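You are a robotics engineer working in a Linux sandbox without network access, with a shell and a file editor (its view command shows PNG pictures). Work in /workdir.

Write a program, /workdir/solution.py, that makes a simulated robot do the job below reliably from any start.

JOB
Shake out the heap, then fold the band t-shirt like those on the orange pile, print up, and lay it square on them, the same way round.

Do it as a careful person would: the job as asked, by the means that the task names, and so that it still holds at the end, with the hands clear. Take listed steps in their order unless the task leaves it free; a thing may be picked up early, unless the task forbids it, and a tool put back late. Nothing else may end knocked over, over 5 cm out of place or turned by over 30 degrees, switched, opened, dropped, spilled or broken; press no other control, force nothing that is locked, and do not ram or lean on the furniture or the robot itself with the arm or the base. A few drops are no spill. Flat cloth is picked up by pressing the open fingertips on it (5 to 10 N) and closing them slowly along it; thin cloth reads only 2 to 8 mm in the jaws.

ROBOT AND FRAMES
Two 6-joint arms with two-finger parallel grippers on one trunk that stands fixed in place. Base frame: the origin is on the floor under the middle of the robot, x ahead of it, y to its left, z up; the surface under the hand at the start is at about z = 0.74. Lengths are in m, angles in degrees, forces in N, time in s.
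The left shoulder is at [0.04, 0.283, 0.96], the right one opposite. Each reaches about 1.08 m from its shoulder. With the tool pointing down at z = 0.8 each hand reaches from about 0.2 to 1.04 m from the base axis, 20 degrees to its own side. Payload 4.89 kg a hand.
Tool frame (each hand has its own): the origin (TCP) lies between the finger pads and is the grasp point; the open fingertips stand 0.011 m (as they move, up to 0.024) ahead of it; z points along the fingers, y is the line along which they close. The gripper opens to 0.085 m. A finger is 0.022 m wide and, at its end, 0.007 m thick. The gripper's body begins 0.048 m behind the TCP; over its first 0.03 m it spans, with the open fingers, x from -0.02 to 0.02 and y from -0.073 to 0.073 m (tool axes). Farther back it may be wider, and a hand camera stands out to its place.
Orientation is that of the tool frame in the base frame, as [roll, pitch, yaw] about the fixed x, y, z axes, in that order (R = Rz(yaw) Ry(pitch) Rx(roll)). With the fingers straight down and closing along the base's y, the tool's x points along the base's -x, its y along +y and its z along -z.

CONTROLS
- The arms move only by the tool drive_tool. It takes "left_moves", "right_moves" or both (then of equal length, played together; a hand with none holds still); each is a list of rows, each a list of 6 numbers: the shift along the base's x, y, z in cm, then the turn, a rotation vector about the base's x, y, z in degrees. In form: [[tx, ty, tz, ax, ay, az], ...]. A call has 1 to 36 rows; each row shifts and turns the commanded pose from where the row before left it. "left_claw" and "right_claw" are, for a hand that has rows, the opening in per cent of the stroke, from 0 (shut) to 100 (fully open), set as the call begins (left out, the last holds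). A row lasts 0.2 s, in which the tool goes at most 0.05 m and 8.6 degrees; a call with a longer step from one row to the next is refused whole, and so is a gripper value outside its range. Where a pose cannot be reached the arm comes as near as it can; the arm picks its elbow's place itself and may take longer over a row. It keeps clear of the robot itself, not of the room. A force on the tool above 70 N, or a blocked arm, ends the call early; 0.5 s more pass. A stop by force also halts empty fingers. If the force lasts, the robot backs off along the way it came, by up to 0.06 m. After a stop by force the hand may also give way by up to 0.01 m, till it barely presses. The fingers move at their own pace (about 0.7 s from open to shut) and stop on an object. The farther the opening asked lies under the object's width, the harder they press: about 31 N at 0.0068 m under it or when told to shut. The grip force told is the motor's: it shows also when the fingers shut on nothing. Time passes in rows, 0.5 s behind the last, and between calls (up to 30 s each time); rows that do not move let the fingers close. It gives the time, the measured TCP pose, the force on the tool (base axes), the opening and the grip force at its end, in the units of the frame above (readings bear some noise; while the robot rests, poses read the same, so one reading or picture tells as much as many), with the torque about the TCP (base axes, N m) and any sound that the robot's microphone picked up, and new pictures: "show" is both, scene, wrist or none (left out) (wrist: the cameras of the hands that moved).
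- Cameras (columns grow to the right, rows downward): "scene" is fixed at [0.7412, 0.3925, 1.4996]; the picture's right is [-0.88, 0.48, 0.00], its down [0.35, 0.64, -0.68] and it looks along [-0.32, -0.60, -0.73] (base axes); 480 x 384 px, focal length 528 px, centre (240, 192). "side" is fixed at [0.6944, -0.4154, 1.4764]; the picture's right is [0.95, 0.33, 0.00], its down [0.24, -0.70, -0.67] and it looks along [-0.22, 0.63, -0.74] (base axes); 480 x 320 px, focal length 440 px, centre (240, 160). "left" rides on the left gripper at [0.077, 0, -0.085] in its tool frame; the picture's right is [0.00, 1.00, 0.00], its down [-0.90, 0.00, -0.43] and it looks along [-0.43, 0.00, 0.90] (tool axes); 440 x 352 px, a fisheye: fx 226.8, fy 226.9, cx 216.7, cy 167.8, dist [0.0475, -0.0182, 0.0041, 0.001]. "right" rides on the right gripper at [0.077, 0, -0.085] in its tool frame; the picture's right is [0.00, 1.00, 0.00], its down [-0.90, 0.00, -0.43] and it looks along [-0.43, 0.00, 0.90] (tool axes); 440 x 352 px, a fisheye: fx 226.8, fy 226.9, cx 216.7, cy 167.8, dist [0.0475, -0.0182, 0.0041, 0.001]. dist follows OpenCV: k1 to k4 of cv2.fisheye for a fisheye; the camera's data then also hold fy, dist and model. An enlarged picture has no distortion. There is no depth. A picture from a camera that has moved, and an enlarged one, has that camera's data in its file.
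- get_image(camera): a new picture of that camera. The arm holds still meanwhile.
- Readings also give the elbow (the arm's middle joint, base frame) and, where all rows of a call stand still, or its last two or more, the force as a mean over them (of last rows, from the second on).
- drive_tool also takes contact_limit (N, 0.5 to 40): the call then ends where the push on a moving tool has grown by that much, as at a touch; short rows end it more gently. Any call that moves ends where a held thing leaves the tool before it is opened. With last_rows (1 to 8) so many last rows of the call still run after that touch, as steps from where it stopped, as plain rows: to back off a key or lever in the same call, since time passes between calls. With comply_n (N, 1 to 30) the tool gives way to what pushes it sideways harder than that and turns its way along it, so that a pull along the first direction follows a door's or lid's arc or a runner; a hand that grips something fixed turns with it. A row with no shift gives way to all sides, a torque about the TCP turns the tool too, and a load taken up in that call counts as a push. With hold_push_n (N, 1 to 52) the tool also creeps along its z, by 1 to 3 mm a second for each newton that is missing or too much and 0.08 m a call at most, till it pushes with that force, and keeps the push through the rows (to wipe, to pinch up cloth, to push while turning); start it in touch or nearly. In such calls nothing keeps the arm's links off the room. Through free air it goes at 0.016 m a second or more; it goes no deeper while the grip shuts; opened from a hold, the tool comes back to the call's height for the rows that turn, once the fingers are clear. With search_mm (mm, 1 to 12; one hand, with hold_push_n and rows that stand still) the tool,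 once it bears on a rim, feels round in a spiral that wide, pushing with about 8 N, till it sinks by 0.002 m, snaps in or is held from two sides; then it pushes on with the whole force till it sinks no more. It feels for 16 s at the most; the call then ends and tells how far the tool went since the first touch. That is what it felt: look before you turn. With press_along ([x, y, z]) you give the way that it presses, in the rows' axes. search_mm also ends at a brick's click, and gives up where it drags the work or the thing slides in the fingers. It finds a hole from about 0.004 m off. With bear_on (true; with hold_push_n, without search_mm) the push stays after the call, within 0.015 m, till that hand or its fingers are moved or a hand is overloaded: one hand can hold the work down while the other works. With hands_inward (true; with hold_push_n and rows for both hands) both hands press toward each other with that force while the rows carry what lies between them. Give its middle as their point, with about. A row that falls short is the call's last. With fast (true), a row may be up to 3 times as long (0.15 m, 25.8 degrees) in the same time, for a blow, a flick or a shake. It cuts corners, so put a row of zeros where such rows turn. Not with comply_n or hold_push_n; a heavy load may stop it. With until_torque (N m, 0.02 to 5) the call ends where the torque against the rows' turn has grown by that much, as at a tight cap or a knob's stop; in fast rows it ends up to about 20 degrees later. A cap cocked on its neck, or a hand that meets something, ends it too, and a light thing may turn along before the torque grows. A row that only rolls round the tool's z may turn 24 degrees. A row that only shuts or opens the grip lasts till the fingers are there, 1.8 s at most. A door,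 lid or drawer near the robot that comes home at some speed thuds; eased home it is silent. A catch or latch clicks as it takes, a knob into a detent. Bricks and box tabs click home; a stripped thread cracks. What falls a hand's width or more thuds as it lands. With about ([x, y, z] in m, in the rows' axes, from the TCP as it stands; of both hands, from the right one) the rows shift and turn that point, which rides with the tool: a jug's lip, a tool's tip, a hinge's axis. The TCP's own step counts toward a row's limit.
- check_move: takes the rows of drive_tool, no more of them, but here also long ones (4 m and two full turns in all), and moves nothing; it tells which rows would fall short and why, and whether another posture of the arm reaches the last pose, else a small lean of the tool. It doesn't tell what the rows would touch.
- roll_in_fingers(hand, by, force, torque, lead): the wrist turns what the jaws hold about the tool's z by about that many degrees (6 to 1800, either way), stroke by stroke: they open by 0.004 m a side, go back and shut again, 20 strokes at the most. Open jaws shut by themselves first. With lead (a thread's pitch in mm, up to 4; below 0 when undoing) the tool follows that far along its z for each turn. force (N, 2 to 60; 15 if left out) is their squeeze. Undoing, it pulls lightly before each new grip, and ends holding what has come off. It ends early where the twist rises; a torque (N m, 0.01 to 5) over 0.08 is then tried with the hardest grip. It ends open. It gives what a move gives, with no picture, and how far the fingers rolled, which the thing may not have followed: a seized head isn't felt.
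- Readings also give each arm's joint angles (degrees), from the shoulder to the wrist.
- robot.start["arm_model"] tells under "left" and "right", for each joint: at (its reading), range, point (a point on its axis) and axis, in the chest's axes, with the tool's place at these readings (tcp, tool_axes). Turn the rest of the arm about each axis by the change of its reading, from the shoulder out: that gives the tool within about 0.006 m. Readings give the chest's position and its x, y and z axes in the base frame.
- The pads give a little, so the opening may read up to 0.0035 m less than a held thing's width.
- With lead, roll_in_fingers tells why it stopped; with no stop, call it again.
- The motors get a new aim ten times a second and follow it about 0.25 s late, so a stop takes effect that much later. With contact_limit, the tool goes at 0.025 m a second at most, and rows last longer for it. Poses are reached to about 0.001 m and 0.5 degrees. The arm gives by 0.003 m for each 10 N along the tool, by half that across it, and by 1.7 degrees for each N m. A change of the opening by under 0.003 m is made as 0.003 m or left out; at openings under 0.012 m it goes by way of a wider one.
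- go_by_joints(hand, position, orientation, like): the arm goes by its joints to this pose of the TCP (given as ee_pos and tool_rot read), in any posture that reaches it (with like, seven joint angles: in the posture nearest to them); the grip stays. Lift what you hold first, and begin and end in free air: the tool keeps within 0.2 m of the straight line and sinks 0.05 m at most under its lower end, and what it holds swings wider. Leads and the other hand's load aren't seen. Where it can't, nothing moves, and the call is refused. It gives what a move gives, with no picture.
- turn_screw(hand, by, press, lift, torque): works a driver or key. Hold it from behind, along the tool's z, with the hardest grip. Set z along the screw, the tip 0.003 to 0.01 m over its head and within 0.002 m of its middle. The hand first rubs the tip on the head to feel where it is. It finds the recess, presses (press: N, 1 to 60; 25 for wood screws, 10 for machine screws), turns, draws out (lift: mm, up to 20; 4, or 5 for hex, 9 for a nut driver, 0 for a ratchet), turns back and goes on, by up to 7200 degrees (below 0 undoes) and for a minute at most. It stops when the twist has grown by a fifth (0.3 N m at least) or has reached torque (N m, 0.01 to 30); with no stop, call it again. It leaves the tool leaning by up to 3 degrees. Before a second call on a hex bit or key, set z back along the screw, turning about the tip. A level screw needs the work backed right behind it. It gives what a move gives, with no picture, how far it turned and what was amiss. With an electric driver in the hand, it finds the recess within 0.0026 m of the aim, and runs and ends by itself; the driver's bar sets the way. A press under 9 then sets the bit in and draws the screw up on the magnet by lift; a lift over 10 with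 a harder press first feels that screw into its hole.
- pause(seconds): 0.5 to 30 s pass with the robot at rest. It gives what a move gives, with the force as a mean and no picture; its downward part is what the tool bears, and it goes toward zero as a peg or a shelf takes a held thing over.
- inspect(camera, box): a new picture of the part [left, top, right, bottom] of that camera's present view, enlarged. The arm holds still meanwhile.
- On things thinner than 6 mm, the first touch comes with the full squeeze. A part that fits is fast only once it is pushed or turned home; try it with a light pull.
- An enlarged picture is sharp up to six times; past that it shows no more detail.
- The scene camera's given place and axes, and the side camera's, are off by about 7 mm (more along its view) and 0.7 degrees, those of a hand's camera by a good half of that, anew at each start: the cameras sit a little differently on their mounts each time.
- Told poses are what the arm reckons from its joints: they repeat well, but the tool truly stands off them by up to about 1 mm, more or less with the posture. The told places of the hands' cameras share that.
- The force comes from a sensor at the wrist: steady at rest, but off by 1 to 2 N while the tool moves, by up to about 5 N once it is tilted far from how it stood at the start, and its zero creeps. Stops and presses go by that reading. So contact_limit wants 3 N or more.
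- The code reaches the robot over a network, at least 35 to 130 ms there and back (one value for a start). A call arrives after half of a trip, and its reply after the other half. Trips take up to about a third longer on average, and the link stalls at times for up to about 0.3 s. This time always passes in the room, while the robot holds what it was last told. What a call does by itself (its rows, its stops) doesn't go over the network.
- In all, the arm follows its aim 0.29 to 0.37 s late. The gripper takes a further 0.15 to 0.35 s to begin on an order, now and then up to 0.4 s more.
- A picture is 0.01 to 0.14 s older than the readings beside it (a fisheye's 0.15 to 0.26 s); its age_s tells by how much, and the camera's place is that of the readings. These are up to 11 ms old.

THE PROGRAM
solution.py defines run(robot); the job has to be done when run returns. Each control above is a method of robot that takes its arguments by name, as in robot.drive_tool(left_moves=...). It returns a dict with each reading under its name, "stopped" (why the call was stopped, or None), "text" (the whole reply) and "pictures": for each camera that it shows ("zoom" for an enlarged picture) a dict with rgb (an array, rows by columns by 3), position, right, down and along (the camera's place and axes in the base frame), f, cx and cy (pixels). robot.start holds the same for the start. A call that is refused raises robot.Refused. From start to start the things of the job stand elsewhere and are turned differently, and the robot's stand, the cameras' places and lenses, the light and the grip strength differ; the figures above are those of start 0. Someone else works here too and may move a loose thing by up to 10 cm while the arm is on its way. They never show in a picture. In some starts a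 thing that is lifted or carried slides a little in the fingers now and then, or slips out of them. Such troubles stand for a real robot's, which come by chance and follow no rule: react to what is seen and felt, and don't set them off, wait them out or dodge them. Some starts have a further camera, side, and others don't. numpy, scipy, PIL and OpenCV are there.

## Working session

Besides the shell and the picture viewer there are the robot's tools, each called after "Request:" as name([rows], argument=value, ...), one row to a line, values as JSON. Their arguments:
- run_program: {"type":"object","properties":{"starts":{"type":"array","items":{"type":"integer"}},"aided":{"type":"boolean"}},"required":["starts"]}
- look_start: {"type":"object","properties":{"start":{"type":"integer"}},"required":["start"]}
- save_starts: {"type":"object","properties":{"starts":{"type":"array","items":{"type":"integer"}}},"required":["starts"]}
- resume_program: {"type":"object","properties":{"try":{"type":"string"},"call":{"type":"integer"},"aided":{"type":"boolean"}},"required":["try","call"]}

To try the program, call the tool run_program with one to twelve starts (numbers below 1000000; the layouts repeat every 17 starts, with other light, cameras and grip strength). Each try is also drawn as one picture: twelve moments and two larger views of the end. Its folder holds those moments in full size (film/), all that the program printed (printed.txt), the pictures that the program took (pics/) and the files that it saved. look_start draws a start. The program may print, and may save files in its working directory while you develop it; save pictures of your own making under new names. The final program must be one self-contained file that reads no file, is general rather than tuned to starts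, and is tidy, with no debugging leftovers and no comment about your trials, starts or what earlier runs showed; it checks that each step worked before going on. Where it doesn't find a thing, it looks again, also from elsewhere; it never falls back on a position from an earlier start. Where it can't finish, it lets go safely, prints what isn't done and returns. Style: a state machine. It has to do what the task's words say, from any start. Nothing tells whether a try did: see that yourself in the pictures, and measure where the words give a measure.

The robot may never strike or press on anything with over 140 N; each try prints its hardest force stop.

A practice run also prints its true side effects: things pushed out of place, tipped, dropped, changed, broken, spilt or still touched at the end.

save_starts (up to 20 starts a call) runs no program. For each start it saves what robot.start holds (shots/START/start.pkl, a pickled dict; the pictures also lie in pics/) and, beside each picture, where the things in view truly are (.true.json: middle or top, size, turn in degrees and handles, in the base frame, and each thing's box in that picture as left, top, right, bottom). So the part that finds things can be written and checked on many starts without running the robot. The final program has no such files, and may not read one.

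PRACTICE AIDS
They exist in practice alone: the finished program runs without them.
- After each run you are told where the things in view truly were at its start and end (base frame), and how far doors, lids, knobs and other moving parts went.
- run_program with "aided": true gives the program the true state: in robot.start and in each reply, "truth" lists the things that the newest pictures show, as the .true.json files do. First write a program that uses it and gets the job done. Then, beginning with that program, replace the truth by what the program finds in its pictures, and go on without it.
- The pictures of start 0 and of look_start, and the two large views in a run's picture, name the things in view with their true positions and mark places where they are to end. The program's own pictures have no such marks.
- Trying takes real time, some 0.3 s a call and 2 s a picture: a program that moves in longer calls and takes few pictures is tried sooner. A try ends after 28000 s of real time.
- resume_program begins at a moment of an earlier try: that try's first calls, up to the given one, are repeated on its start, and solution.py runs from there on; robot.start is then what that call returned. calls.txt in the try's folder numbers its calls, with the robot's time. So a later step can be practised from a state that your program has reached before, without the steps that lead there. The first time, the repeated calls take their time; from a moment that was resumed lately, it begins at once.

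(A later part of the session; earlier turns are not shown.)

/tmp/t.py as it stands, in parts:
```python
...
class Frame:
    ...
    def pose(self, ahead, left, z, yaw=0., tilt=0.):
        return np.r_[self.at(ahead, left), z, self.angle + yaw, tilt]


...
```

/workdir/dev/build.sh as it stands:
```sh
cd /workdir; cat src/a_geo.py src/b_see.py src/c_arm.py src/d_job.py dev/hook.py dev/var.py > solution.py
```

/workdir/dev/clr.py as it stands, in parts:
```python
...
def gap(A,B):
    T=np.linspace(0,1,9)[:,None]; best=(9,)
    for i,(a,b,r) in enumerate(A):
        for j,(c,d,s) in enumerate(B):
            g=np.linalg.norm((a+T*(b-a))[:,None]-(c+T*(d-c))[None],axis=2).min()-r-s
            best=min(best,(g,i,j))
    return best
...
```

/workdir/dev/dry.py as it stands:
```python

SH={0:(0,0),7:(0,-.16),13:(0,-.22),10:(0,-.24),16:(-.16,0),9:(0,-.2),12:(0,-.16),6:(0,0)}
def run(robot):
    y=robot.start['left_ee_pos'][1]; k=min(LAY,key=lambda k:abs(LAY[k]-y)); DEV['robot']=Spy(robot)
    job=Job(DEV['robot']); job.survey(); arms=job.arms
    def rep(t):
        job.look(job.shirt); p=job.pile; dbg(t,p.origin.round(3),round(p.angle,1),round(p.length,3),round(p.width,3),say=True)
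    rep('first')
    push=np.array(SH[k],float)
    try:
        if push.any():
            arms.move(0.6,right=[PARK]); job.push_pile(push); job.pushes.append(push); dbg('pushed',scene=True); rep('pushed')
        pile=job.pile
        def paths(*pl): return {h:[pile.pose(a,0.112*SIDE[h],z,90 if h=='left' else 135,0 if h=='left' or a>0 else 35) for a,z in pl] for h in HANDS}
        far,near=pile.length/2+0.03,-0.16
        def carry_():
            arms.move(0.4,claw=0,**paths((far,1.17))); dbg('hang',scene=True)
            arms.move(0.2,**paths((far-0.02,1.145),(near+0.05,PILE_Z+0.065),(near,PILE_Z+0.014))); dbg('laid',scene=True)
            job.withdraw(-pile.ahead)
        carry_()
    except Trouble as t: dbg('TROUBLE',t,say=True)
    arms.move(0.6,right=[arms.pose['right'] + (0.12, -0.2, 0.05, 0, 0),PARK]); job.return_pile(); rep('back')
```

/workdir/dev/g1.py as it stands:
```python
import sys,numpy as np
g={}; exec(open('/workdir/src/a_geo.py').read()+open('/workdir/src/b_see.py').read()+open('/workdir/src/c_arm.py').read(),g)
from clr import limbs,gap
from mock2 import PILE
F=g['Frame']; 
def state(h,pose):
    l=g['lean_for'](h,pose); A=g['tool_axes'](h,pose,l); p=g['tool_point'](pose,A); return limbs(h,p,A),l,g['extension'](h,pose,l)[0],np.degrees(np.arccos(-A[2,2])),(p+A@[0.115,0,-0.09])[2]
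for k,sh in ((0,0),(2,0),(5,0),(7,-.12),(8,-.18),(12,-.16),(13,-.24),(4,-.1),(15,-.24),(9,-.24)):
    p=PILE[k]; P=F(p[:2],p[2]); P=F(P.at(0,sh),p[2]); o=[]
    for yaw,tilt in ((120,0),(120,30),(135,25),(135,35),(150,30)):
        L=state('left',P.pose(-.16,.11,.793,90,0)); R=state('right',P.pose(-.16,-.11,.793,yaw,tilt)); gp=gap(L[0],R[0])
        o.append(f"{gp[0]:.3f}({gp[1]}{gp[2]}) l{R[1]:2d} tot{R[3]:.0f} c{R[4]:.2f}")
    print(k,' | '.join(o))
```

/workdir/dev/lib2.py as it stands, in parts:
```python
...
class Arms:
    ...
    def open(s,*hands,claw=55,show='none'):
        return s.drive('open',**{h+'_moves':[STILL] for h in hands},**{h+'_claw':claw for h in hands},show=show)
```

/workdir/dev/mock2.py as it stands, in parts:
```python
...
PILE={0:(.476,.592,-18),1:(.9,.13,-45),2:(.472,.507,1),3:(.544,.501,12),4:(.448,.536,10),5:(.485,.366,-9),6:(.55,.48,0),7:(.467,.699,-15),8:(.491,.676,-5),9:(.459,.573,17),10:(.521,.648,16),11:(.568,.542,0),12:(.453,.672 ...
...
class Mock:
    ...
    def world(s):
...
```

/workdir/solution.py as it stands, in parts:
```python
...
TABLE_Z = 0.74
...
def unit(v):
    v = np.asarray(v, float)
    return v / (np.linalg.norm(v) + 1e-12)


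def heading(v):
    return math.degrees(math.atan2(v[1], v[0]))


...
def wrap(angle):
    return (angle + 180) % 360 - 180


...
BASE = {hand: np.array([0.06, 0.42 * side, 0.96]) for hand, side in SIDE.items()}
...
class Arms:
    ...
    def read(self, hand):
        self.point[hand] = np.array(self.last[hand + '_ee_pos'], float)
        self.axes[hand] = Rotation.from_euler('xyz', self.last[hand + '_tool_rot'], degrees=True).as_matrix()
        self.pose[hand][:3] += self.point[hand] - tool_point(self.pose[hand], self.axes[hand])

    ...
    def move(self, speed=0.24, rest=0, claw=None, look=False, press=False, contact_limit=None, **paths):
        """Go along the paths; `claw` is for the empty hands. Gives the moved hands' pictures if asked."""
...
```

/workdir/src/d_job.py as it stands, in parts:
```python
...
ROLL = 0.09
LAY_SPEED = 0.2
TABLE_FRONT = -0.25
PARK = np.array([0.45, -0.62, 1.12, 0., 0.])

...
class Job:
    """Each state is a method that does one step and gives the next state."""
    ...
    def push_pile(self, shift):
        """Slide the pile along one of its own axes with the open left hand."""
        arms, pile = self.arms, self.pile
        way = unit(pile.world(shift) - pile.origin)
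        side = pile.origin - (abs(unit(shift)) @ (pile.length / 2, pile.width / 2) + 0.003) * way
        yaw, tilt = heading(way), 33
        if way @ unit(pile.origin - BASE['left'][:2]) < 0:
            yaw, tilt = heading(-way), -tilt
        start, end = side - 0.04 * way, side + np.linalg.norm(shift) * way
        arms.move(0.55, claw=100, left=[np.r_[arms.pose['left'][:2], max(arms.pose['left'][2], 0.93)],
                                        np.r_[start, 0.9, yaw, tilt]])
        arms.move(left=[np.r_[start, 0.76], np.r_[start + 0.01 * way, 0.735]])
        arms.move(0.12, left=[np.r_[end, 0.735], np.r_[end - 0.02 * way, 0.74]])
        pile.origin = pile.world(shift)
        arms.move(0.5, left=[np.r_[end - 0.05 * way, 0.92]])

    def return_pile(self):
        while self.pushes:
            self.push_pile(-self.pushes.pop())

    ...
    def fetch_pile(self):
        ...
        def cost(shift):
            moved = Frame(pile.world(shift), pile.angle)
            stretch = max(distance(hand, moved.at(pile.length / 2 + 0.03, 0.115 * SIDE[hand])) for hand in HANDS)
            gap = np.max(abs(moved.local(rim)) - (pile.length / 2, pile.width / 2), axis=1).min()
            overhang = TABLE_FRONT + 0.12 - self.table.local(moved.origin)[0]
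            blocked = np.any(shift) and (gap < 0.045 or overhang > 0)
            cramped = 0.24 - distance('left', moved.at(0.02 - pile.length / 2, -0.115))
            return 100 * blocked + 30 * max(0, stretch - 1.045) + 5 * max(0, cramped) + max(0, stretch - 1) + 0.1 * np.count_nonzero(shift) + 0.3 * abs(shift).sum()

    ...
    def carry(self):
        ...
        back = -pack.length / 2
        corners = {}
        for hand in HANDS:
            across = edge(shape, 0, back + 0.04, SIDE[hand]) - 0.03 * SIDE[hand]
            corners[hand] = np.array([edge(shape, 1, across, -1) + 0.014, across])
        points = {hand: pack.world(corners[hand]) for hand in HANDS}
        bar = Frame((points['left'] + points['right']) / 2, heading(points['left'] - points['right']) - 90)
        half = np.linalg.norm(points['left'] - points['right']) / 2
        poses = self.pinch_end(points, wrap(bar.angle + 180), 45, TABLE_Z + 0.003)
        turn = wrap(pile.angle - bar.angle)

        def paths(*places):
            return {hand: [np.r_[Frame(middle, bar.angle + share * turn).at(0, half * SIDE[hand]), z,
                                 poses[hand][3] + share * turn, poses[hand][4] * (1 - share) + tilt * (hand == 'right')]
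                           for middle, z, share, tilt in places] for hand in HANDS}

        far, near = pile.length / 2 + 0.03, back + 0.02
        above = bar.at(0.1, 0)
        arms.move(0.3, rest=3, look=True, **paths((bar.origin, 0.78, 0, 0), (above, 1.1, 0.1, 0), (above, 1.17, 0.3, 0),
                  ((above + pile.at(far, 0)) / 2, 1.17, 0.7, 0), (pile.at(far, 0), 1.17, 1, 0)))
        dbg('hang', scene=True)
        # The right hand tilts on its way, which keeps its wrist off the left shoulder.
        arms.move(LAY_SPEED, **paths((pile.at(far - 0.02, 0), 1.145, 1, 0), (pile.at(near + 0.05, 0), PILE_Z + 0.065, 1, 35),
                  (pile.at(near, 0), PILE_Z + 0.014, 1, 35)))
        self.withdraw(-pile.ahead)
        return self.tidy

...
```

```bash
cd /workdir; for k in 0 7 13 10 9 16; do echo == $k; grep -v '^      T' runs/007_start$k/log.txt | cut -c1-620 | tail -n +4; done
```

```text
== 0
      P {'name': 'folded band t-shirt', 'centre': [0.497, 0.593, 0.749], 'size': [0.286, 0.372, 0.02], 'yaw': -110.0, 'tilt': 0, 'foot_top_z': [0.736, 0.762]}
[3] rep/look n3 clk 4.9 (+1.4) real 5 | l [0.4627, 0.5935, 1.1931] F[-0.7, 0.3, 0.4] op 0.0853 ff 0.1 | r [0.6143, -0.085, 1.3241] F[-0.2, 0.1, -0.2] op 0.0853 ff 0.0 
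      P {'name': 'folded band t-shirt', 'centre': [0.483, 0.584, 0.769], 'size': [0.286, 0.372, 0.02], 'yaw': -107.0, 'tilt': 0, 'foot_top_z': [0.76, 0.779]}
      P {'name': 'folded band t-shirt', 'centre': [0.497, 0.593, 0.749], 'size': [0.286, 0.372, 0.02], 'yaw': -110.0, 'tilt': 0, 'foot_top_z': [0.736, 0.762]}
   * first [0.474 0.59 ] -17.8 0.342 0.271
[4] carry_ n7 clk 7.7 (+2.8) real 5 | l [0.6999, 0.6358, 1.1928] F[-0.5, 0.1, -0.4] op 0.0 ff 24.8 | r [0.6209, 0.4065, 1.205] F[-0.9, -1.6, -2.1] op 0.0 ff 23.1 
   * hang
[5] carry_/dbg get_image
[6] carry_ n14 clk 11.3 (+3.6) real 6 | l [0.356, 0.7467, 0.8157] F[-0.4, 0.5, 0.5] op 0.0 ff 24.8 | r [0.2941, 0.5207, 0.8188] F[0.0, -0.6, 1.0] op 0.0 ff 23.7 
   * laid
[7] carry_/dbg get_image
      P {'name': 'folded band t-shirt', 'centre': [0.483, 0.584, 0.769], 'size': [0.286, 0.372, 0.02], 'yaw': -107.0, 'tilt': 0, 'foot_top_z': [0.76, 0.779]}
      P {'name': 'folded band t-shirt', 'centre': [0.497, 0.593, 0.749], 'size': [0.286, 0.372, 0.02], 'yaw': -110.0, 'tilt': 0, 'foot_top_z': [0.736, 0.762]}
[8] carry_/withdraw/release/claws n1 clk 13.1 (+1.8) real 3 | l [0.3559, 0.7459, 0.8161] F[0.2, -0.1, 0.9] op 0.0468 ff 0.0 | r [0.2941, 0.5206, 0.8187] F[0.4, -0.8, 1.2] op 0.0468 ff 0.1 
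[9] carry_/withdraw n3 clk 14.0 (+0.9) real 2 | l [0.3417, 0.7505, 0.8362] F[-0.3, -0.4, 0.4] op 0.0468 ff 0.0 | r [0.2831, 0.5241, 0.834] F[0.0, -0.6, 0.5] op 0.0468 ff 0.1 right hand out of reach, approached as far as the arm can: row 1 (row 1: the arm would meet the other arm; short by 0.006 m and 0.0 degrees)
[10] carry_/withdraw n5 clk 14.9 (+0.9) real 2 | l [0.3418, 0.7507, 0.8457] F[-0.9, -0.9, 0.3] op 0.0468 ff 0.0 | r [0.283, 0.5241, 0.8372] F[0.2, -0.7, 0.4] op 0.0468 ff 0.2 left hand out of reach, approached as far as the arm can: row 1 (row 1: the arm would meet the other arm; short by 0.02 m and 0.0 degrees) right hand out of reach, approached as far as the arm can: row 1 (row 1: the arm would meet the other arm; short by 0.027 m and 0.0 degrees)
   * TROUBLE a move ended early
[11]  n11 clk 17.8 (+2.9) real 4 | r [0.4506, -0.62, 1.1427] F[-0.1, -1.0, 0.1] op 0.0468 ff 0.1 
[12] rep/look n8 clk 20.2 (+2.4) real 6 | l [0.4609, 0.59, 1.1935] F[-0.4, 0.1, 0.2] op 0.0848 ff 0.1 | r [0.6178, -0.0842, 1.3253] F[-0.6, -0.6, -0.8] op 0.0848 ff 0.0 
      P {'name': 'folded band t-shirt', 'centre': [0.483, 0.584, 0.769], 'size': [0.286, 0.372, 0.02], 'yaw': -107.0, 'tilt': 0, 'foot_top_z': [0.76, 0.779]}
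      P {'name': 'folded band t-shirt', 'centre': [0.497, 0.593, 0.749], 'size': [0.286, 0.372, 0.02], 'yaw': -110.0, 'tilt': 0, 'foot_top_z': [0.736, 0.762]}
   * back [0.475 0.589] -17.9 0.344 0.272
== 7
      P {'name': 'folded band t-shirt', 'centre': [0.483, 0.706, 0.749], 'size': [0.286, 0.372, 0.02], 'yaw': -108.0, 'tilt': 0, 'foot_top_z': [0.736, 0.762]}
[3] rep/look n3 clk 4.8 (+1.3) real 5 | l [0.4508, 0.6994, 1.1933] F[0.8, 1.6, -0.8] op 0.0852 ff 0.1 | r [0.5755, 0.0538, 1.3275] F[-0.4, 0.1, 0.0] op 0.0852 ff 0.0 
      P {'name': 'folded band t-shirt', 'centre': [0.469, 0.699, 0.769], 'size': [0.286, 0.372, 0.02], 'yaw': -105.0, 'tilt': 0, 'foot_top_z': [0.76, 0.779]}
      P {'name': 'folded band t-shirt', 'centre': [0.483, 0.706, 0.749], 'size': [0.286, 0.372, 0.02], 'yaw': -108.0, 'tilt': 0, 'foot_top_z': [0.736, 0.762]}
   * first [0.464 0.698] -15.3 0.354 0.28
[4]  n6 clk 7.6 (+2.8) real 4 | r [0.4502, -0.6195, 1.1434] F[-0.2, 0.1, 0.3] op 0.0852 ff 0.1 
[5] push_pile n5 clk 9.2 (+1.6) real 3 | l [0.5155, 0.8865, 0.9256] F[0.2, 1.5, -0.4] op 0.0852 ff 0.0 
[6] push_pile n4 clk 10.7 (+1.5) real 2 | l [0.513, 0.8771, 0.7598] F[-0.4, 0.3, -0.9] op 0.0852 ff 0.0 
[7] push_pile n9 clk 13.2 (+2.5) real 5 | l [0.4682, 0.7125, 0.7655] F[0.5, 0.1, 1.7] op 0.086 ff 0.6 
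[8] push_pile n2 clk 14.4 (+1.2) real 3 | l [0.4765, 0.7424, 0.9452] F[0.6, -0.3, -0.3] op 0.0852 ff 0.2 
   * pushed
[9] dbg get_image
      P {'name': 'folded band t-shirt', 'centre': [0.431, 0.554, 0.769], 'size': [0.286, 0.372, 0.02], 'yaw': -107.0, 'tilt': 0, 'foot_top_z': [0.76, 0.779]}
      P {'name': 'folded band t-shirt', 'centre': [0.45, 0.573, 0.749], 'size': [0.286, 0.372, 0.02], 'yaw': -109.0, 'tilt': 0, 'foot_top_z': [0.736, 0.762]}
[10] rep/look n9 clk 16.9 (+2.5) real 6 | l [0.4094, 0.5438, 1.1933] F[0.7, 0.5, -0.8] op 0.0852 ff 0.0 | r [0.57, 0.0515, 1.328] F[-0.4, -0.5, -0.3] op 0.0852 ff 0.0 
      P {'name': 'folded band t-shirt', 'centre': [0.431, 0.554, 0.769], 'size': [0.286, 0.372, 0.02], 'yaw': -107.0, 'tilt': 0, 'foot_top_z': [0.76, 0.779]}
      P {'name': 'folded band t-shirt', 'centre': [0.45, 0.573, 0.749], 'size': [0.286, 0.372, 0.02], 'yaw': -109.0, 'tilt': 0, 'foot_top_z': [0.736, 0.762]}
   * pushed [0.427 0.557] -17.2 0.354 0.287
[11] carry_ n5 clk 19.5 (+2.6) real 4 | l [0.6584, 0.6021, 1.1942] F[1.1, 1.2, 0.0] op 0.0 ff 25.7 | r [0.5833, 0.3751, 1.2057] F[-1.3, -0.5, -1.2] op 0.0 ff 26.4 
   * hang
[12] carry_/dbg get_image
[13] carry_ n14 clk 23.8 (+4.3) real 7 | l [0.3277, 0.7047, 0.836] F[1.0, -0.1, -0.2] op 0.0 ff 26.0 | r [0.2641, 0.4804, 0.8357] F[-1.3, -0.6, -1.5] op 0.0 ff 26.1 left hand out of reach, approached as far as the arm can: row 14 (row 14: the arm would meet the other arm; short by 0.028 m and 0.0 degrees) right hand out of reach, approached as far as the arm can: row 14 (row 14: the arm would meet the other arm; short by 0.024 m and 0.0 degrees)
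   * TROUBLE a move ended early
[14]  n10 clk 24.7 (+0.9) real 2 | r [0.2708, 0.469, 0.8384] F[-1.1, -0.3, -2.0] op 0.0 ff 26.3 right hand out of reach, approached as far as the arm can: row 1 (row 1: the arm would meet the other arm; short by 0.106 m and 0.0 degrees)
[15]  n36 clk 25.5 (+0.8) real 4 | r [0.2706, 0.4691, 0.8385] F[-1.1, -0.2, -1.9] op 0.0 ff 26.4 right hand out of reach, approached as far as the arm can: row 1 (row 1: the arm would meet the other arm; short by 0.001 m and 6.0 degrees)
[16]  n8 clk 26.4 (+0.9) real 2 | r [0.2707, 0.469, 0.8384] F[-1.2, 0.0, -1.9] op 0.0 ff 26.7 right hand out of reach, approached as far as the arm can: row 1 (row 1: the arm would meet the other arm; short by 0.04 m and 0.0 degrees)
== 13
      P {'name': 'folded band t-shirt', 'centre': [0.489, 0.72, 0.749], 'size': [0.286, 0.372, 0.02], 'yaw': -93.0, 'tilt': 0, 'foot_top_z': [0.736, 0.762]}
[3] rep/look n3 clk 4.7 (+1.3) real 4 | l [0.4558, 0.7225, 1.1932] F[0.8, -0.2, -0.2] op 0.0851 ff 0.1 | r [0.5874, -0.0019, 1.326] F[-0.8, 0.3, 0.0] op 0.0851 ff 0.0 
      P {'name': 'folded band t-shirt', 'centre': [0.472, 0.717, 0.769], 'size': [0.286, 0.372, 0.02], 'yaw': -90.0, 'tilt': 0, 'foot_top_z': [0.76, 0.779]}
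      P {'name': 'folded band t-shirt', 'centre': [0.489, 0.72, 0.749], 'size': [0.286, 0.372, 0.02], 'yaw': -93.0, 'tilt': 0, 'foot_top_z': [0.736, 0.762]}
   * first [0.468 0.722] -0.7 0.35 0.277
[4]  n6 clk 6.6 (+1.9) real 3 | r [0.4498, -0.619, 1.1442] F[-0.7, 0.4, 0.6] op 0.0851 ff 0.4 
[5] push_pile n5 clk 9.3 (+2.7) real 4 | l [0.4696, 0.917, 0.9248] F[0.9, -0.4, -0.9] op 0.0851 ff 0.1 
[6] push_pile n4 clk 10.8 (+1.5) real 2 | l [0.4699, 0.9065, 0.76] F[0.5, -0.2, -0.7] op 0.0851 ff 0.1 
[7] push_pile n12 clk 13.8 (+3.0) real 8 | l [0.467, 0.6764, 0.7675] F[1.7, -0.4, 6.8] op 0.0871 ff 1.7 
[8] push_pile n2 clk 15.7 (+1.9) real 3 | l [0.4675, 0.7076, 0.945] F[0.7, -0.1, -0.7] op 0.0851 ff 0.1 
   * pushed
[9] dbg get_image
      P {'name': 'folded band t-shirt', 'centre': [0.502, 0.539, 0.749], 'size': [0.286, 0.372, 0.02], 'yaw': -91.0, 'tilt': 0, 'foot_top_z': [0.736, 0.762]}
      P {'name': 'folded band t-shirt', 'centre': [0.481, 0.514, 0.769], 'size': [0.286, 0.372, 0.02], 'yaw': -88.0, 'tilt': 0, 'foot_top_z': [0.76, 0.779]}
[10] rep/look n8 clk 18.3 (+2.6) real 5 | l [0.4521, 0.5031, 1.1927] F[0.0, -0.5, 0.1] op 0.0851 ff 0.1 | r [0.5791, -0.0059, 1.3251] F[-0.2, 1.0, -0.2] op 0.0851 ff 0.1 
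      P {'name': 'folded band t-shirt', 'centre': [0.481, 0.514, 0.769], 'size': [0.286, 0.372, 0.02], 'yaw': -88.0, 'tilt': 0, 'foot_top_z': [0.76, 0.779]}
      P {'name': 'folded band t-shirt', 'centre': [0.502, 0.539, 0.749], 'size': [0.286, 0.372, 0.02], 'yaw': -91.0, 'tilt': 0, 'foot_top_z': [0.736, 0.762]}
   * pushed [0.478 0.528] 0.0 0.351 0.294
[11] carry_ n6 clk 21.2 (+2.9) real 5 | l [0.6831, 0.6409, 1.1923] F[-0.1, -0.1, 1.5] op 0.0 ff 31.4 | r [0.6716, 0.3995, 1.2028] F[2.1, 1.3, 0.0] op 0.0 ff 33.1 
   * hang
[12] carry_/dbg get_image
[13] carry_ n15 clk 24.9 (+3.7) real 7 | l [0.3175, 0.6407, 0.8158] F[0.0, 0.2, 0.7] op 0.0 ff 31.0 | r [0.3273, 0.4067, 0.8177] F[0.7, 0.3, -1.1] op 0.0 ff 33.2 
   * laid
[14] carry_/dbg get_image
      P {'name': 'folded band t-shirt', 'centre': [0.481, 0.514, 0.769], 'size': [0.286, 0.372, 0.02], 'yaw': -88.0, 'tilt': 0, 'foot_top_z': [0.76, 0.779]}
      P {'name': 'folded band t-shirt', 'centre': [0.502, 0.539, 0.749], 'size': [0.286, 0.372, 0.02], 'yaw': -91.0, 'tilt': 0, 'foot_top_z': [0.736, 0.762]}
[15] carry_/withdraw/release/claws n1 clk 27.2 (+2.3) real 3 | l [0.3177, 0.6408, 0.8159] F[0.7, 0.1, 0.3] op 0.0473 ff 0.1 | r [0.3276, 0.4068, 0.8182] F[1.3, 0.4, -1.2] op 0.0468 ff 0.1 
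[16] carry_/withdraw n3 clk 28.5 (+1.3) real 2 | l [0.3018, 0.6412, 0.9555] F[0.0, 0.1, -0.6] op 0.0473 ff 0.0 | r [0.3123, 0.4074, 0.9583] F[0.4, 0.1, -1.0] op 0.0468 ff 0.0 
[17]  n10 clk 31.1 (+2.6) real 3 | r [0.4492, -0.6189, 1.1447] F[-0.8, 0.5, 0.6] op 0.0468 ff 0.1 
[18] return_pile/push_pile n5 clk 33.4 (+2.3) real 3 | l [0.4768, 0.326, 0.9252] F[-0.4, -0.3, 1.4] op 0.0851 ff 0.1 
[19] return_pile/push_pile n4 clk 35.7 (+2.3) real 3 | l [0.4774, 0.3361, 0.7595] F[0.4, 0.1, 1.3] op 0.0851 ff 0.0 
[20] return_pile/push_pile n12 clk 38.5 (+2.8) real 6 STOP stopped in row 12 (left hand): the force on the tool passed its limit at 70 N (the readings are from after the stop); th | l [0.477, 0.5559, 0.7698] F[-1.0, -0.9, 4.8] op 0.0871 ff 0.7 J[-19.6, 28.7, 0.0, 137.8, 179.2, 120.3, 66.9] stops so far: 1, the hardest at 70 N
== 10
      P {'name': 'folded band t-shirt', 'centre': [0.543, 0.66, 0.749], 'size': [0.286, 0.372, 0.02], 'yaw': -76.0, 'tilt': 0, 'foot_top_z': [0.736, 0.762]}
[3] rep/look n3 clk 5.0 (+1.4) real 5 | l [0.5103, 0.6477, 1.1934] F[-0.7, -0.2, 0.2] op 0.0851 ff 0.1 | r [0.6117, -0.008, 1.3273] F[0.0, -0.4, -0.5] op 0.0851 ff 0.1 
      P {'name': 'folded band t-shirt', 'centre': [0.531, 0.651, 0.769], 'size': [0.286, 0.372, 0.02], 'yaw': -74.0, 'tilt': 0, 'foot_top_z': [0.76, 0.779]}
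      P {'name': 'folded band t-shirt', 'centre': [0.543, 0.66, 0.749], 'size': [0.286, 0.372, 0.02], 'yaw': -76.0, 'tilt': 0, 'foot_top_z': [0.736, 0.762]}
   * first [0.522 0.649] 15.4 0.349 0.277
[4]  n6 clk 7.8 (+2.8) real 4 | r [0.4503, -0.6185, 1.1431] F[0.0, 0.0, -0.3] op 0.0851 ff 0.0 
[5] push_pile n6 clk 10.6 (+2.8) real 4 | l [0.4717, 0.8362, 0.9267] F[-2.3, -0.4, -0.4] op 0.0851 ff 0.0 
[6] push_pile n4 clk 12.9 (+2.3) real 3 | l [0.4735, 0.827, 0.7606] F[-1.9, -0.2, 0.0] op 0.0851 ff 0.0 
[7] push_pile n13 clk 15.9 (+3.0) real 7 STOP stopped in row 12 (left hand): the force on the tool passed its limit at 70 N (the readings are from after the stop); th | l [0.5345, 0.6147, 0.7729] F[-2.1, -0.2, 3.2] op 0.0868 ff 0.1 J[-50.1, 29.1, 0.0, 115.4, 124.7, 64.3, 50.5] stops so far: 1, the hardest at 70 N
   * TROUBLE a move ended early
[8]  n4 clk 18.3 (+2.4) real 6 | r [0.451, -0.6207, 1.142] F[-0.2, 0.2, -0.1] op 0.0851 ff 0.0 stops so far: 1, the hardest at 70 N
[9] rep/look n10 clk 21.1 (+2.8) real 7 | l [0.5085, 0.6497, 1.1917] F[-0.8, 0.2, 0.6] op 0.0851 ff 0.0 | r [0.6125, -0.0091, 1.3264] F[-0.2, -0.7, -0.6] op 0.0851 ff 0.0 stops so far: 1, the hardest at 70 N
   * back [0.574 0.478] 15.8 0.348 0.308
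== 9
      P {'name': 'folded band t-shirt', 'centre': [0.487, 0.572, 0.749], 'size': [0.286, 0.372, 0.02], 'yaw': -75.0, 'tilt': 0, 'foot_top_z': [0.736, 0.762]}
[3] rep/look n3 clk 4.8 (+1.3) real 5 | l [0.4471, 0.5683, 1.1928] F[0.1, -0.3, 0.5] op 0.0851 ff 0.0 | r [0.6278, -0.1116, 1.3244] F[0.4, -0.2, -0.4] op 0.0851 ff 0.1 
      P {'name': 'folded band t-shirt', 'centre': [0.476, 0.565, 0.769], 'size': [0.286, 0.372, 0.02], 'yaw': -72.0, 'tilt': 0, 'foot_top_z': [0.76, 0.779]}
      P {'name': 'folded band t-shirt', 'centre': [0.487, 0.572, 0.749], 'size': [0.286, 0.372, 0.02], 'yaw': -75.0, 'tilt': 0, 'foot_top_z': [0.736, 0.762]}
   * first [0.461 0.57 ] 17.5 0.347 0.277
[4]  n5 clk 6.8 (+2.0) real 2 | r [0.4495, -0.6199, 1.1429] F[0.1, -0.4, -0.4] op 0.0851 ff 0.0 
[5] push_pile n6 clk 8.8 (+2.0) real 4 | l [0.4016, 0.756, 0.9242] F[-0.2, -1.4, 0.9] op 0.0851 ff 0.1 
[6] push_pile n4 clk 10.3 (+1.5) real 2 | l [0.4056, 0.7458, 0.7609] F[-0.1, -1.3, 0.7] op 0.0851 ff 0.0 
[7] push_pile n11 clk 12.8 (+2.5) real 5 STOP stopped in row 10 (left hand): the force on the tool passed its limit at 70 N (the readings are from after the stop); th | l [0.4573, 0.5892, 0.7718] F[0.2, -1.5, 5.4] op 0.0871 ff 0.9 J[-55.8, 21.9, 0.0, 128.5, 128.6, 65.7, 46.8] stops so far: 1, the hardest at 70 N
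   * TROUBLE a move ended early
[8]  n4 clk 14.4 (+1.6) real 4 | r [0.4492, -0.6194, 1.1437] F[0.1, -0.1, 0.3] op 0.0851 ff 0.1 stops so far: 1, the hardest at 70 N
[9] rep/look n9 clk 17.3 (+2.9) real 7 | l [0.4476, 0.5705, 1.1917] F[0.4, -0.5, 0.0] op 0.0851 ff 0.0 | r [0.6365, -0.1099, 1.3255] F[0.2, 0.1, -0.7] op 0.0851 ff 0.0 stops so far: 1, the hardest at 70 N
      P {'name': 'folded band t-shirt', 'centre': [0.515, 0.442, 0.769], 'size': [0.286, 0.372, 0.02], 'yaw': -72.0, 'tilt': 0, 'foot_top_z': [0.76, 0.779]}
   * back [0.496 0.458] 17.6 0.348 0.298
== 16
      P {'name': 'folded band t-shirt', 'centre': [0.687, 0.432, 0.749], 'size': [0.286, 0.372, 0.02], 'yaw': -81.0, 'tilt': 0, 'foot_top_z': [0.736, 0.762]}
[3] rep/look n3 clk 4.9 (+1.3) real 5 | l [0.6595, 0.4128, 1.1935] F[0.1, 0.1, -0.1] op 0.0853 ff 0.1 | r [0.6922, -0.1927, 1.3258] F[0.0, -0.2, 0.6] op 0.0853 ff 0.0 
      P {'name': 'folded band t-shirt', 'centre': [0.674, 0.418, 0.769], 'size': [0.286, 0.372, 0.02], 'yaw': -78.0, 'tilt': 0, 'foot_top_z': [0.76, 0.779]}
      P {'name': 'folded band t-shirt', 'centre': [0.687, 0.432, 0.749], 'size': [0.286, 0.372, 0.02], 'yaw': -81.0, 'tilt': 0, 'foot_top_z': [0.736, 0.762]}
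   * first [0.671 0.412] 11.9 0.352 0.281
[4]  n5 clk 6.6 (+1.7) real 2 | r [0.4497, -0.6204, 1.144] F[-0.4, -0.2, 0.4] op 0.0853 ff 0.1 
[5] push_pile n5 clk 9.1 (+2.5) real 4 | l [0.8889, 0.4598, 0.9276] F[0.5, 0.0, -0.1] op 0.0853 ff 0.1 
[6] push_pile n4 clk 11.5 (+2.4) real 3 | l [0.8827, 0.4585, 0.7621] F[1.0, 0.0, 0.3] op 0.0853 ff 0.0 
[7] push_pile n9 clk 14.0 (+2.5) real 6 | l [0.7185, 0.422, 0.771] F[-9.3, -1.2, 17.6] op 0.0879 ff 2.4 
[8] push_pile n2 clk 15.1 (+1.1) real 3 STOP stopped in row 2 (left hand): the held thing left the tool; the commanded pose is now the measured one | l [0.7538, 0.4302, 0.9352] F[1.2, 0.0, 0.4] op 0.0853 ff 0.0 J[-12.0, 52.2, 0.0, 41.7, 61.3, 90.0, 0.0] 
[9] push_pile n2 clk 16.1 (+1.0) real 1 | l [0.7516, 0.4287, 0.9456] F[1.6, -0.4, 0.4] op 0.0853 ff 0.0 
   * pushed
[10] dbg get_image
      P {'name': 'folded band t-shirt', 'centre': [0.575, 0.409, 0.749], 'size': [0.286, 0.372, 0.02], 'yaw': -82.0, 'tilt': 0, 'foot_top_z': [0.736, 0.762]}
      P {'name': 'folded band t-shirt', 'centre': [0.522, 0.389, 0.769], 'size': [0.286, 0.372, 0.02], 'yaw': -79.0, 'tilt': 0, 'foot_top_z': [0.76, 0.779]}
[11] rep/look n7 clk 18.4 (+2.3) real 5 | l [0.5015, 0.3792, 1.1931] F[0.4, -0.1, -0.4] op 0.0853 ff 0.0 | r [0.6922, -0.1921, 1.3253] F[-0.8, 0.0, 0.4] op 0.0853 ff 0.0 
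      P {'name': 'folded band t-shirt', 'centre': [0.522, 0.389, 0.769], 'size': [0.286, 0.372, 0.02], 'yaw': -79.0, 'tilt': 0, 'foot_top_z': [0.76, 0.779]}
      P {'name': 'folded band t-shirt', 'centre': [0.575, 0.409, 0.749], 'size': [0.286, 0.372, 0.02], 'yaw': -82.0, 'tilt': 0, 'foot_top_z': [0.736, 0.762]}
   * pushed [0.533 0.386] 10.6 0.389 0.28
[12] carry_ n7 clk 21.3 (+2.9) real 4 | l [0.7331, 0.536, 1.194] F[0.0, 0.5, -0.3] op 0.0 ff 27.4 | r [0.7597, 0.3033, 1.2046] F[-0.6, -0.8, -0.5] op 0.0 ff 27.0 
   * hang
[13] carry_/dbg get_image
[14] carry_ n15 clk 25.9 (+4.6) real 8 | l [0.357, 0.4661, 0.8169] F[0.3, 0.4, -0.4] op 0.0 ff 27.3 | r [0.4065, 0.2397, 0.8181] F[0.9, -0.7, -1.2] op 0.0 ff 27.1 
   * laid
[15] carry_/dbg get_image
      P {'name': 'folded band t-shirt', 'centre': [0.522, 0.389, 0.769], 'size': [0.286, 0.372, 0.02], 'yaw': -79.0, 'tilt': 0, 'foot_top_z': [0.76, 0.779]}
      P {'name': 'folded band t-shirt', 'centre': [0.575, 0.409, 0.749], 'size': [0.286, 0.372, 0.02], 'yaw': -82.0, 'tilt': 0, 'foot_top_z': [0.736, 0.762]}
[16] carry_/withdraw/release/claws n1 clk 27.6 (+1.7) real 3 | l [0.3569, 0.466, 0.8169] F[0.1, 0.2, -0.1] op 0.0473 ff 0.1 | r [0.4065, 0.2396, 0.8181] F[0.9, -0.6, -0.7] op 0.0468 ff 0.1 
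[17] carry_/withdraw n3 clk 28.9 (+1.3) real 2 | l [0.3421, 0.4635, 0.9576] F[0.2, 0.1, 0.2] op 0.0473 ff 0.1 | r [0.3912, 0.2362, 0.9581] F[0.3, -1.3, -2.1] op 0.0468 ff 0.0 
[18]  n9 clk 31.5 (+2.6) real 3 | r [0.4491, -0.6199, 1.1431] F[0.1, -0.6, 0.8] op 0.0468 ff 0.0 
[19] return_pile/push_pile n6 clk 34.1 (+2.6) real 3 | l [0.3018, 0.3349, 0.9304] F[-0.3, 0.7, 0.3] op 0.0853 ff 0.1 
[20] return_pile/push_pile n4 clk 35.6 (+1.5) real 2 | l [0.3116, 0.3369, 0.7644] F[-0.6, 0.4, 0.6] op 0.0853 ff 0.2 
[21] return_pile/push_pile n9 clk 38.1 (+2.5) real 4 | l [0.4667, 0.3726, 0.7653] F[-1.2, 0.4, -0.5] op 0.0853 ff 0.1 
[22] return_pile/push_pile n2 clk 40.1 (+2.0) real 3 | l [0.4407, 0.3654, 0.9469] F[-0.8, 0.6, -1.0] op 0.0853 ff 0.0 
[23] rep/look n7 clk 43.6 (+3.5) real 5 | l [0.6778, 0.4149, 1.1923] F[0.0, 0.6, 0.0] op 0.0853 ff 0.1 | r [0.6939, -0.192, 1.3258] F[-0.4, 0.2, 0.5] op 0.0848 ff 0.0 
      P {'name': 'folded band t-shirt', 'centre': [0.668, 0.421, 0.769], 'size': [0.286, 0.372, 0.02], 'yaw': -80.0, 'tilt': 0, 'foot_top_z': [0.76, 0.779]}
      P {'name': 'folded band t-shirt', 'centre': [0.66, 0.432, 0.749], 'size': [0.286, 0.372, 0.02], 'yaw': -79.0, 'tilt': 0, 'foot_top_z': [0.736, 0.762]}
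   * back [0.66  0.413] 11.3 0.362 0.285
```

View /workdir/runs/007_start13/film.png

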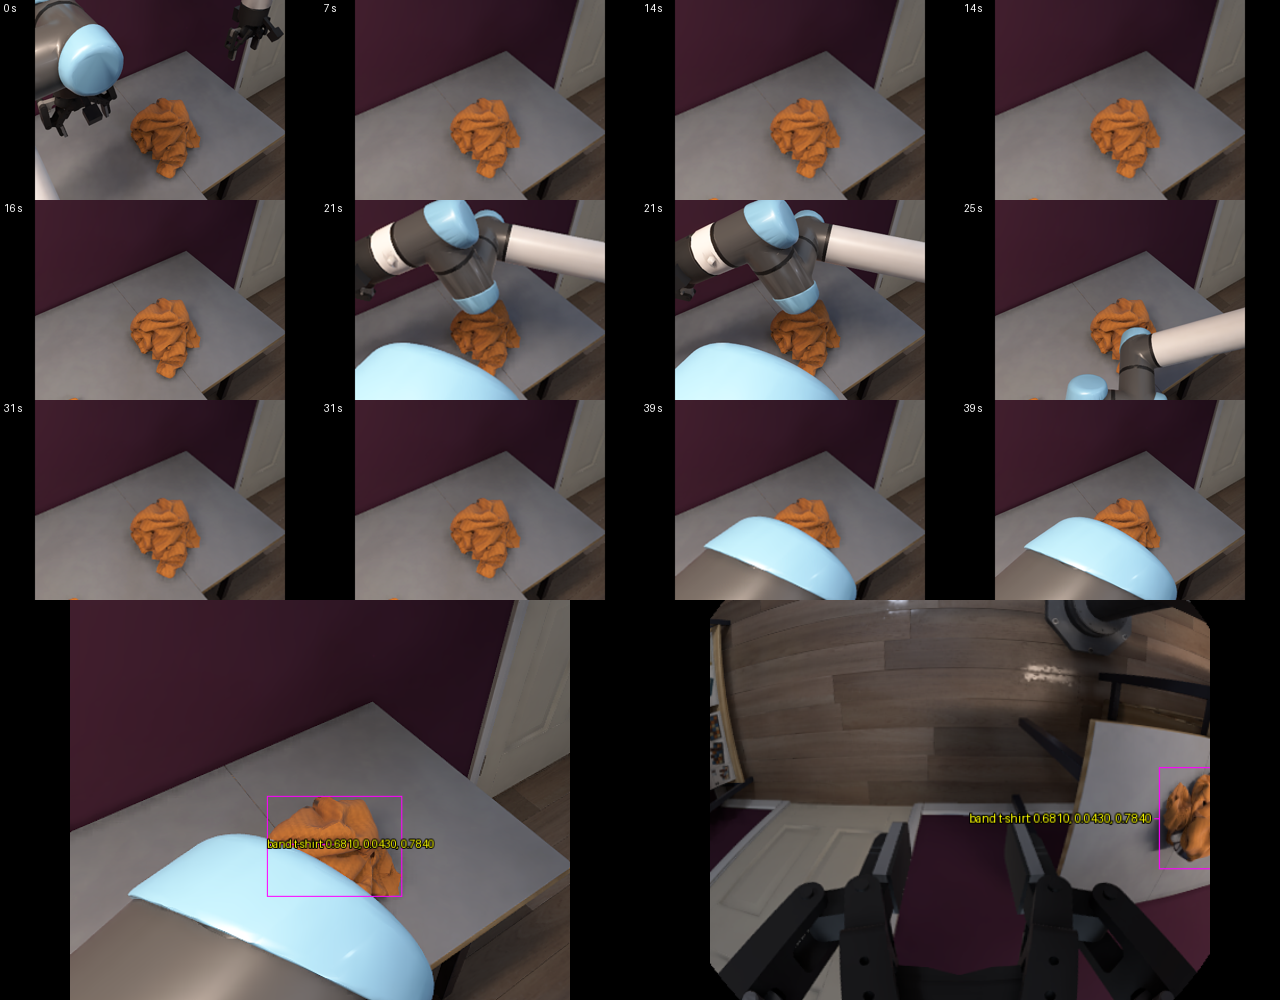

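```bash
cd /workdir/dev; sed -i 's/for yaw,tilt in .*/for yaw,tilt in ((135,35),(135,42),(150,35),(150,42),(165,40),(180,35)):/' g1.py; python g1.py; cat >> g1.py <<'E'
print()
for ly,lt in ((90,0),(90,15),(60,0),(45,0),(120,0),(90,-15)):
    p=PILE[0]; P=F(p[:2],p[2]); L=state('left',P.pose(-.16,.11,.793,ly,lt)); R=state('right',P.pose(-.16,-.11,.793,150,40)); print(ly,lt,gap(L[0],R[0]))
E
python g1.py | tail -6
```

```text
0 0.029(03) l 0 tot35 c0.83 | 0.047(03) l 0 tot42 c0.81 | 0.046(03) l 3 tot37 c0.82 | 0.063(03) l 0 tot42 c0.81 | 0.074(03) l12 tot45 c0.81 | 0.067(03) l24 tot43 c0.83
2 0.081(05) l 0 tot35 c0.83 | 0.091(06) l 0 tot42 c0.81 | 0.090(05) l 0 tot35 c0.83 | 0.100(56) l 0 tot42 c0.81 | 0.082(56) l 0 tot40 c0.81 | 0.064(56) l 6 tot34 c0.83
5 0.107(54) l 0 tot35 c0.83 | 0.116(56) l 0 tot42 c0.81 | 0.093(56) l 0 tot35 c0.83 | 0.101(56) l 0 tot42 c0.81 | 0.084(56) l 0 tot40 c0.81 | 0.065(56) l 0 tot35 c0.83
7 0.016(03) l 0 tot35 c0.83 | 0.023(04) l 0 tot42 c0.81 | 0.029(02) l 0 tot35 c0.83 | 0.049(03) l 0 tot42 c0.81 | 0.056(03) l 6 tot42 c0.81 | 0.044(03) l15 tot39 c0.83
8 0.072(06) l 0 tot35 c0.83 | 0.080(06) l 0 tot42 c0.81 | 0.082(05) l 0 tot35 c0.83 | 0.093(04) l 0 tot42 c0.81 | 0.082(56) l 0 tot40 c0.81 | 0.063(56) l 3 tot35 c0.83
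12 0.039(05) l 0 tot35 c0.83 | 0.052(05) l 0 tot42 c0.81 | 0.049(05) l 0 tot35 c0.83 | 0.063(04) l 0 tot42 c0.81 | 0.068(04) l 0 tot40 c0.81 | 0.058(05) l 3 tot34 c0.83
13 0.076(05) l 0 tot35 c0.83 | 0.087(04) l 0 tot42 c0.81 | 0.084(05) l 0 tot35 c0.83 | 0.095(04) l 0 tot42 c0.81 | 0.084(56) l 0 tot40 c0.81 | 0.065(56) l 0 tot35 c0.83
4 0.105(56) l 0 tot35 c0.83 | 0.114(56) l 0 tot42 c0.81 | 0.091(56) l 0 tot35 c0.83 | 0.098(56) l 0 tot42 c0.81 | 0.081(56) l 0 tot40 c0.81 | 0.064(56) l 0 tot35 c0.83
15 0.101(54) l 0 tot35 c0.83 | 0.111(56) l 0 tot42 c0.81 | 0.088(56) l 0 tot35 c0.83 | 0.096(56) l 0 tot42 c0.81 | 0.079(56) l 0 tot40 c0.81 | 0.059(56) l 0 tot35 c0.83
9 0.096(56) l 0 tot35 c0.83 | 0.105(56) l 0 tot42 c0.81 | 0.082(56) l 0 tot35 c0.83 | 0.090(56) l 0 tot42 c0.81 | 0.072(56) l 0 tot40 c0.81 | 0.054(56) l 0 tot35 c0.83
90 0 (np.float64(0.057851831211040275), 0, 3)
90 15 (np.float64(0.03877815782628484), 3, 5)
60 0 (np.float64(0.057851831211040275), 0, 3)
45 0 (np.float64(0.057851831211040275), 0, 3)
120 0 (np.float64(0.057851831211040275), 0, 3)
90 -15 (np.float64(0.05802410943457588), 0, 3)
```

```bash
cd /workdir; python - <<'E'
s=open('src/d_job.py').read()
a=s.index("        side = pile.origin - (abs(unit(shift))"); b=s.index("    def return_pile")
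s=s[:a]+'''        side = pile.origin - (abs(unit(shift)) @ (pile.length / 2, pile.width / 2) + 0.011) * way
        yaw, tilt = heading(way), PUSH_TILT
        if way @ unit(pile.origin - BASE['left'][:2]) < 0:
            yaw, tilt = heading(-way), -tilt
        start, end = side - 0.045 * way, side + np.linalg.norm(shift) * way
        low = TABLE_Z - 0.007  # open fingers are 0.012 shorter than shut ones
        arms.move(0.55, claw=100, left=[np.r_[arms.pose['left'][:2], max(arms.pose['left'][2], 0.93)],
                                        np.r_[start, 0.9, yaw, tilt]])
        arms.move(left=[np.r_[start, 0.76], np.r_[start + 0.01 * way, low]])
        arms.move(0.1, left=[np.r_[end - 0.01 * way, low], np.r_[end, low], np.r_[end, low], np.r_[end - 0.02 * way, low]])
        pile.origin = pile.world(shift)
        arms.move(0.5, left=[np.r_[end - 0.05 * way, 0.92]])

'''+s[b:]
s=s.replace("LAY_SPEED = 0.2\n","LAY_SPEED = 0.2\nPUSH_TILT = 6\n")
s=s.replace("wrap(bar.angle + 180), 45, TABLE_Z","wrap(bar.angle + 180), 60, TABLE_Z").replace("PILE_Z + 0.065, 1, 35)","PILE_Z + 0.065, 1, 38)").replace("PILE_Z + 0.014, 1, 35)","PILE_Z + 0.014, 1, 38)")
s=s.replace("cramped = 0.24 -","cramped = 0.25 -")
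open('src/d_job.py','w').write(s)
s=open('dev/dry.py').read()
s=s.replace("else 135,0 if h=='left' or a>0 else 35)","else 150,0 if h=='left' or a>0 else 38)")
s=s.replace("job=Job(DEV","globals()['PUSH_TILT']={7:0,13:6,10:12,9:0,16:6,12:12}.get(k,6); job=Job(DEV").replace("7:(0,-.16)","7:(0,-.1)")
open('dev/dry.py','w').write(s)
E
sh dev/build.sh; cd dev; python mock2.py 0 2 3 4 5 6 7 8 9 10 11 12 13 14 15 16 | grep -E 'clock|GAP|FAR|pile'; cd ..;  cat dev/dry.py >> solution.py; cd dev; python mock2.py 0 7 13 10 16 9 12 | grep -E 'clock|GAP|FAR|pile'
```

```text
0 clock 100.0 cpu 1.1
    * pile [0.47  0.592] -17.7 0.365 0.286 shift [-0. -0.] 0.031
2 clock 99.8 cpu 1.1
    * pile [0.467 0.507] 1.2 0.363 0.288 shift [-0. -0.] 0.026
3 clock 118.8 cpu 1.1
    * pile [0.539 0.501] 11.6 0.363 0.289 shift [-0.   -0.18] 0.16
4 clock 116.5 cpu 1.1
    * pile [0.443 0.536] 9.8 0.361 0.289 shift [-0.  -0.1] 0.131
5 clock 98.3 cpu 1.1
    * pile [0.479 0.366] -9.2 0.364 0.288 shift [-0. -0.] 0.0
6 clock 99.5 cpu 1.1
    * pile [0.545 0.48 ] 0.0 0.357 0.288 shift [-0. -0.] 0.121
7 clock 117.5 cpu 1.1
    * pile [0.462 0.699] -15.3 0.363 0.289 shift [-0.   -0.08] 0.229
    [59] carry/withdraw n3 clk 105.8 ( ... ff 0 GAP 0.021 (0, 3)
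8 clock 118.5 cpu 1.1
    * pile [0.485 0.676] -4.8 0.365 0.287 shift [-0.   -0.26] 0.178
9 clock 121.5 cpu 1.1
    * pile [0.453 0.572] 17.0 0.363 0.288 shift [-0.   -0.24] 0.172
10 clock 120.5 cpu 1.1
    * pile [0.515 0.648] 15.7 0.365 0.288 shift [-0.   -0.34] 0.244
11 clock 116.8 cpu 1.1
    * pile [0.561 0.542] 0.0 0.363 0.282 shift [-0.   -0.14] 0.146
12 clock 119.5 cpu 1.1
    * pile [0.448 0.672] -3.2 0.365 0.29 shift [-0.  -0.3] 0.19
13 clock 118.2 cpu 1.1
    * pile [0.461 0.723] 0.0 0.357 0.288 shift [-0.   -0.26] 0.178
14 clock 98.8 cpu 1.1
    * pile [0.521 0.402] 0.0 0.357 0.285 shift [-0. -0.] 0.0
15 clock 120.0 cpu 1.1
    * pile [0.473 0.573] 18.0 0.362 0.289 shift [-0.   -0.28] 0.188
16 clock 116.8 cpu 1.2
    [39] fold_length n26 clk 71.7 (+6. ... ff 20 GAP 0.029 (3, 5)
    * pile [0.669 0.418] 10.1 0.366 0.289 shift [-0.16 -0.  ] 0.149
0 clock 18.2 cpu 0.2
7 clock 36.6 cpu 0.3
    [16] carry_/withdraw n3 clk 24.2 ( ... ff 0 GAP 0.016 (0, 3)
13 clock 39.0 cpu 0.3
10 clock 42.5 cpu 0.3
    [11] carry_ n8 clk 20.1 (+2.4) rea ... ff 20  FAR 0.822
16 clock 37.0 cpu 0.3
9 clock 40.0 cpu 0.3
12 clock 38.1 cpu 0.3
    [16] carry_/withdraw n3 clk 25.2 ( ... ff 0 GAP 0.006 (0, 7)
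```

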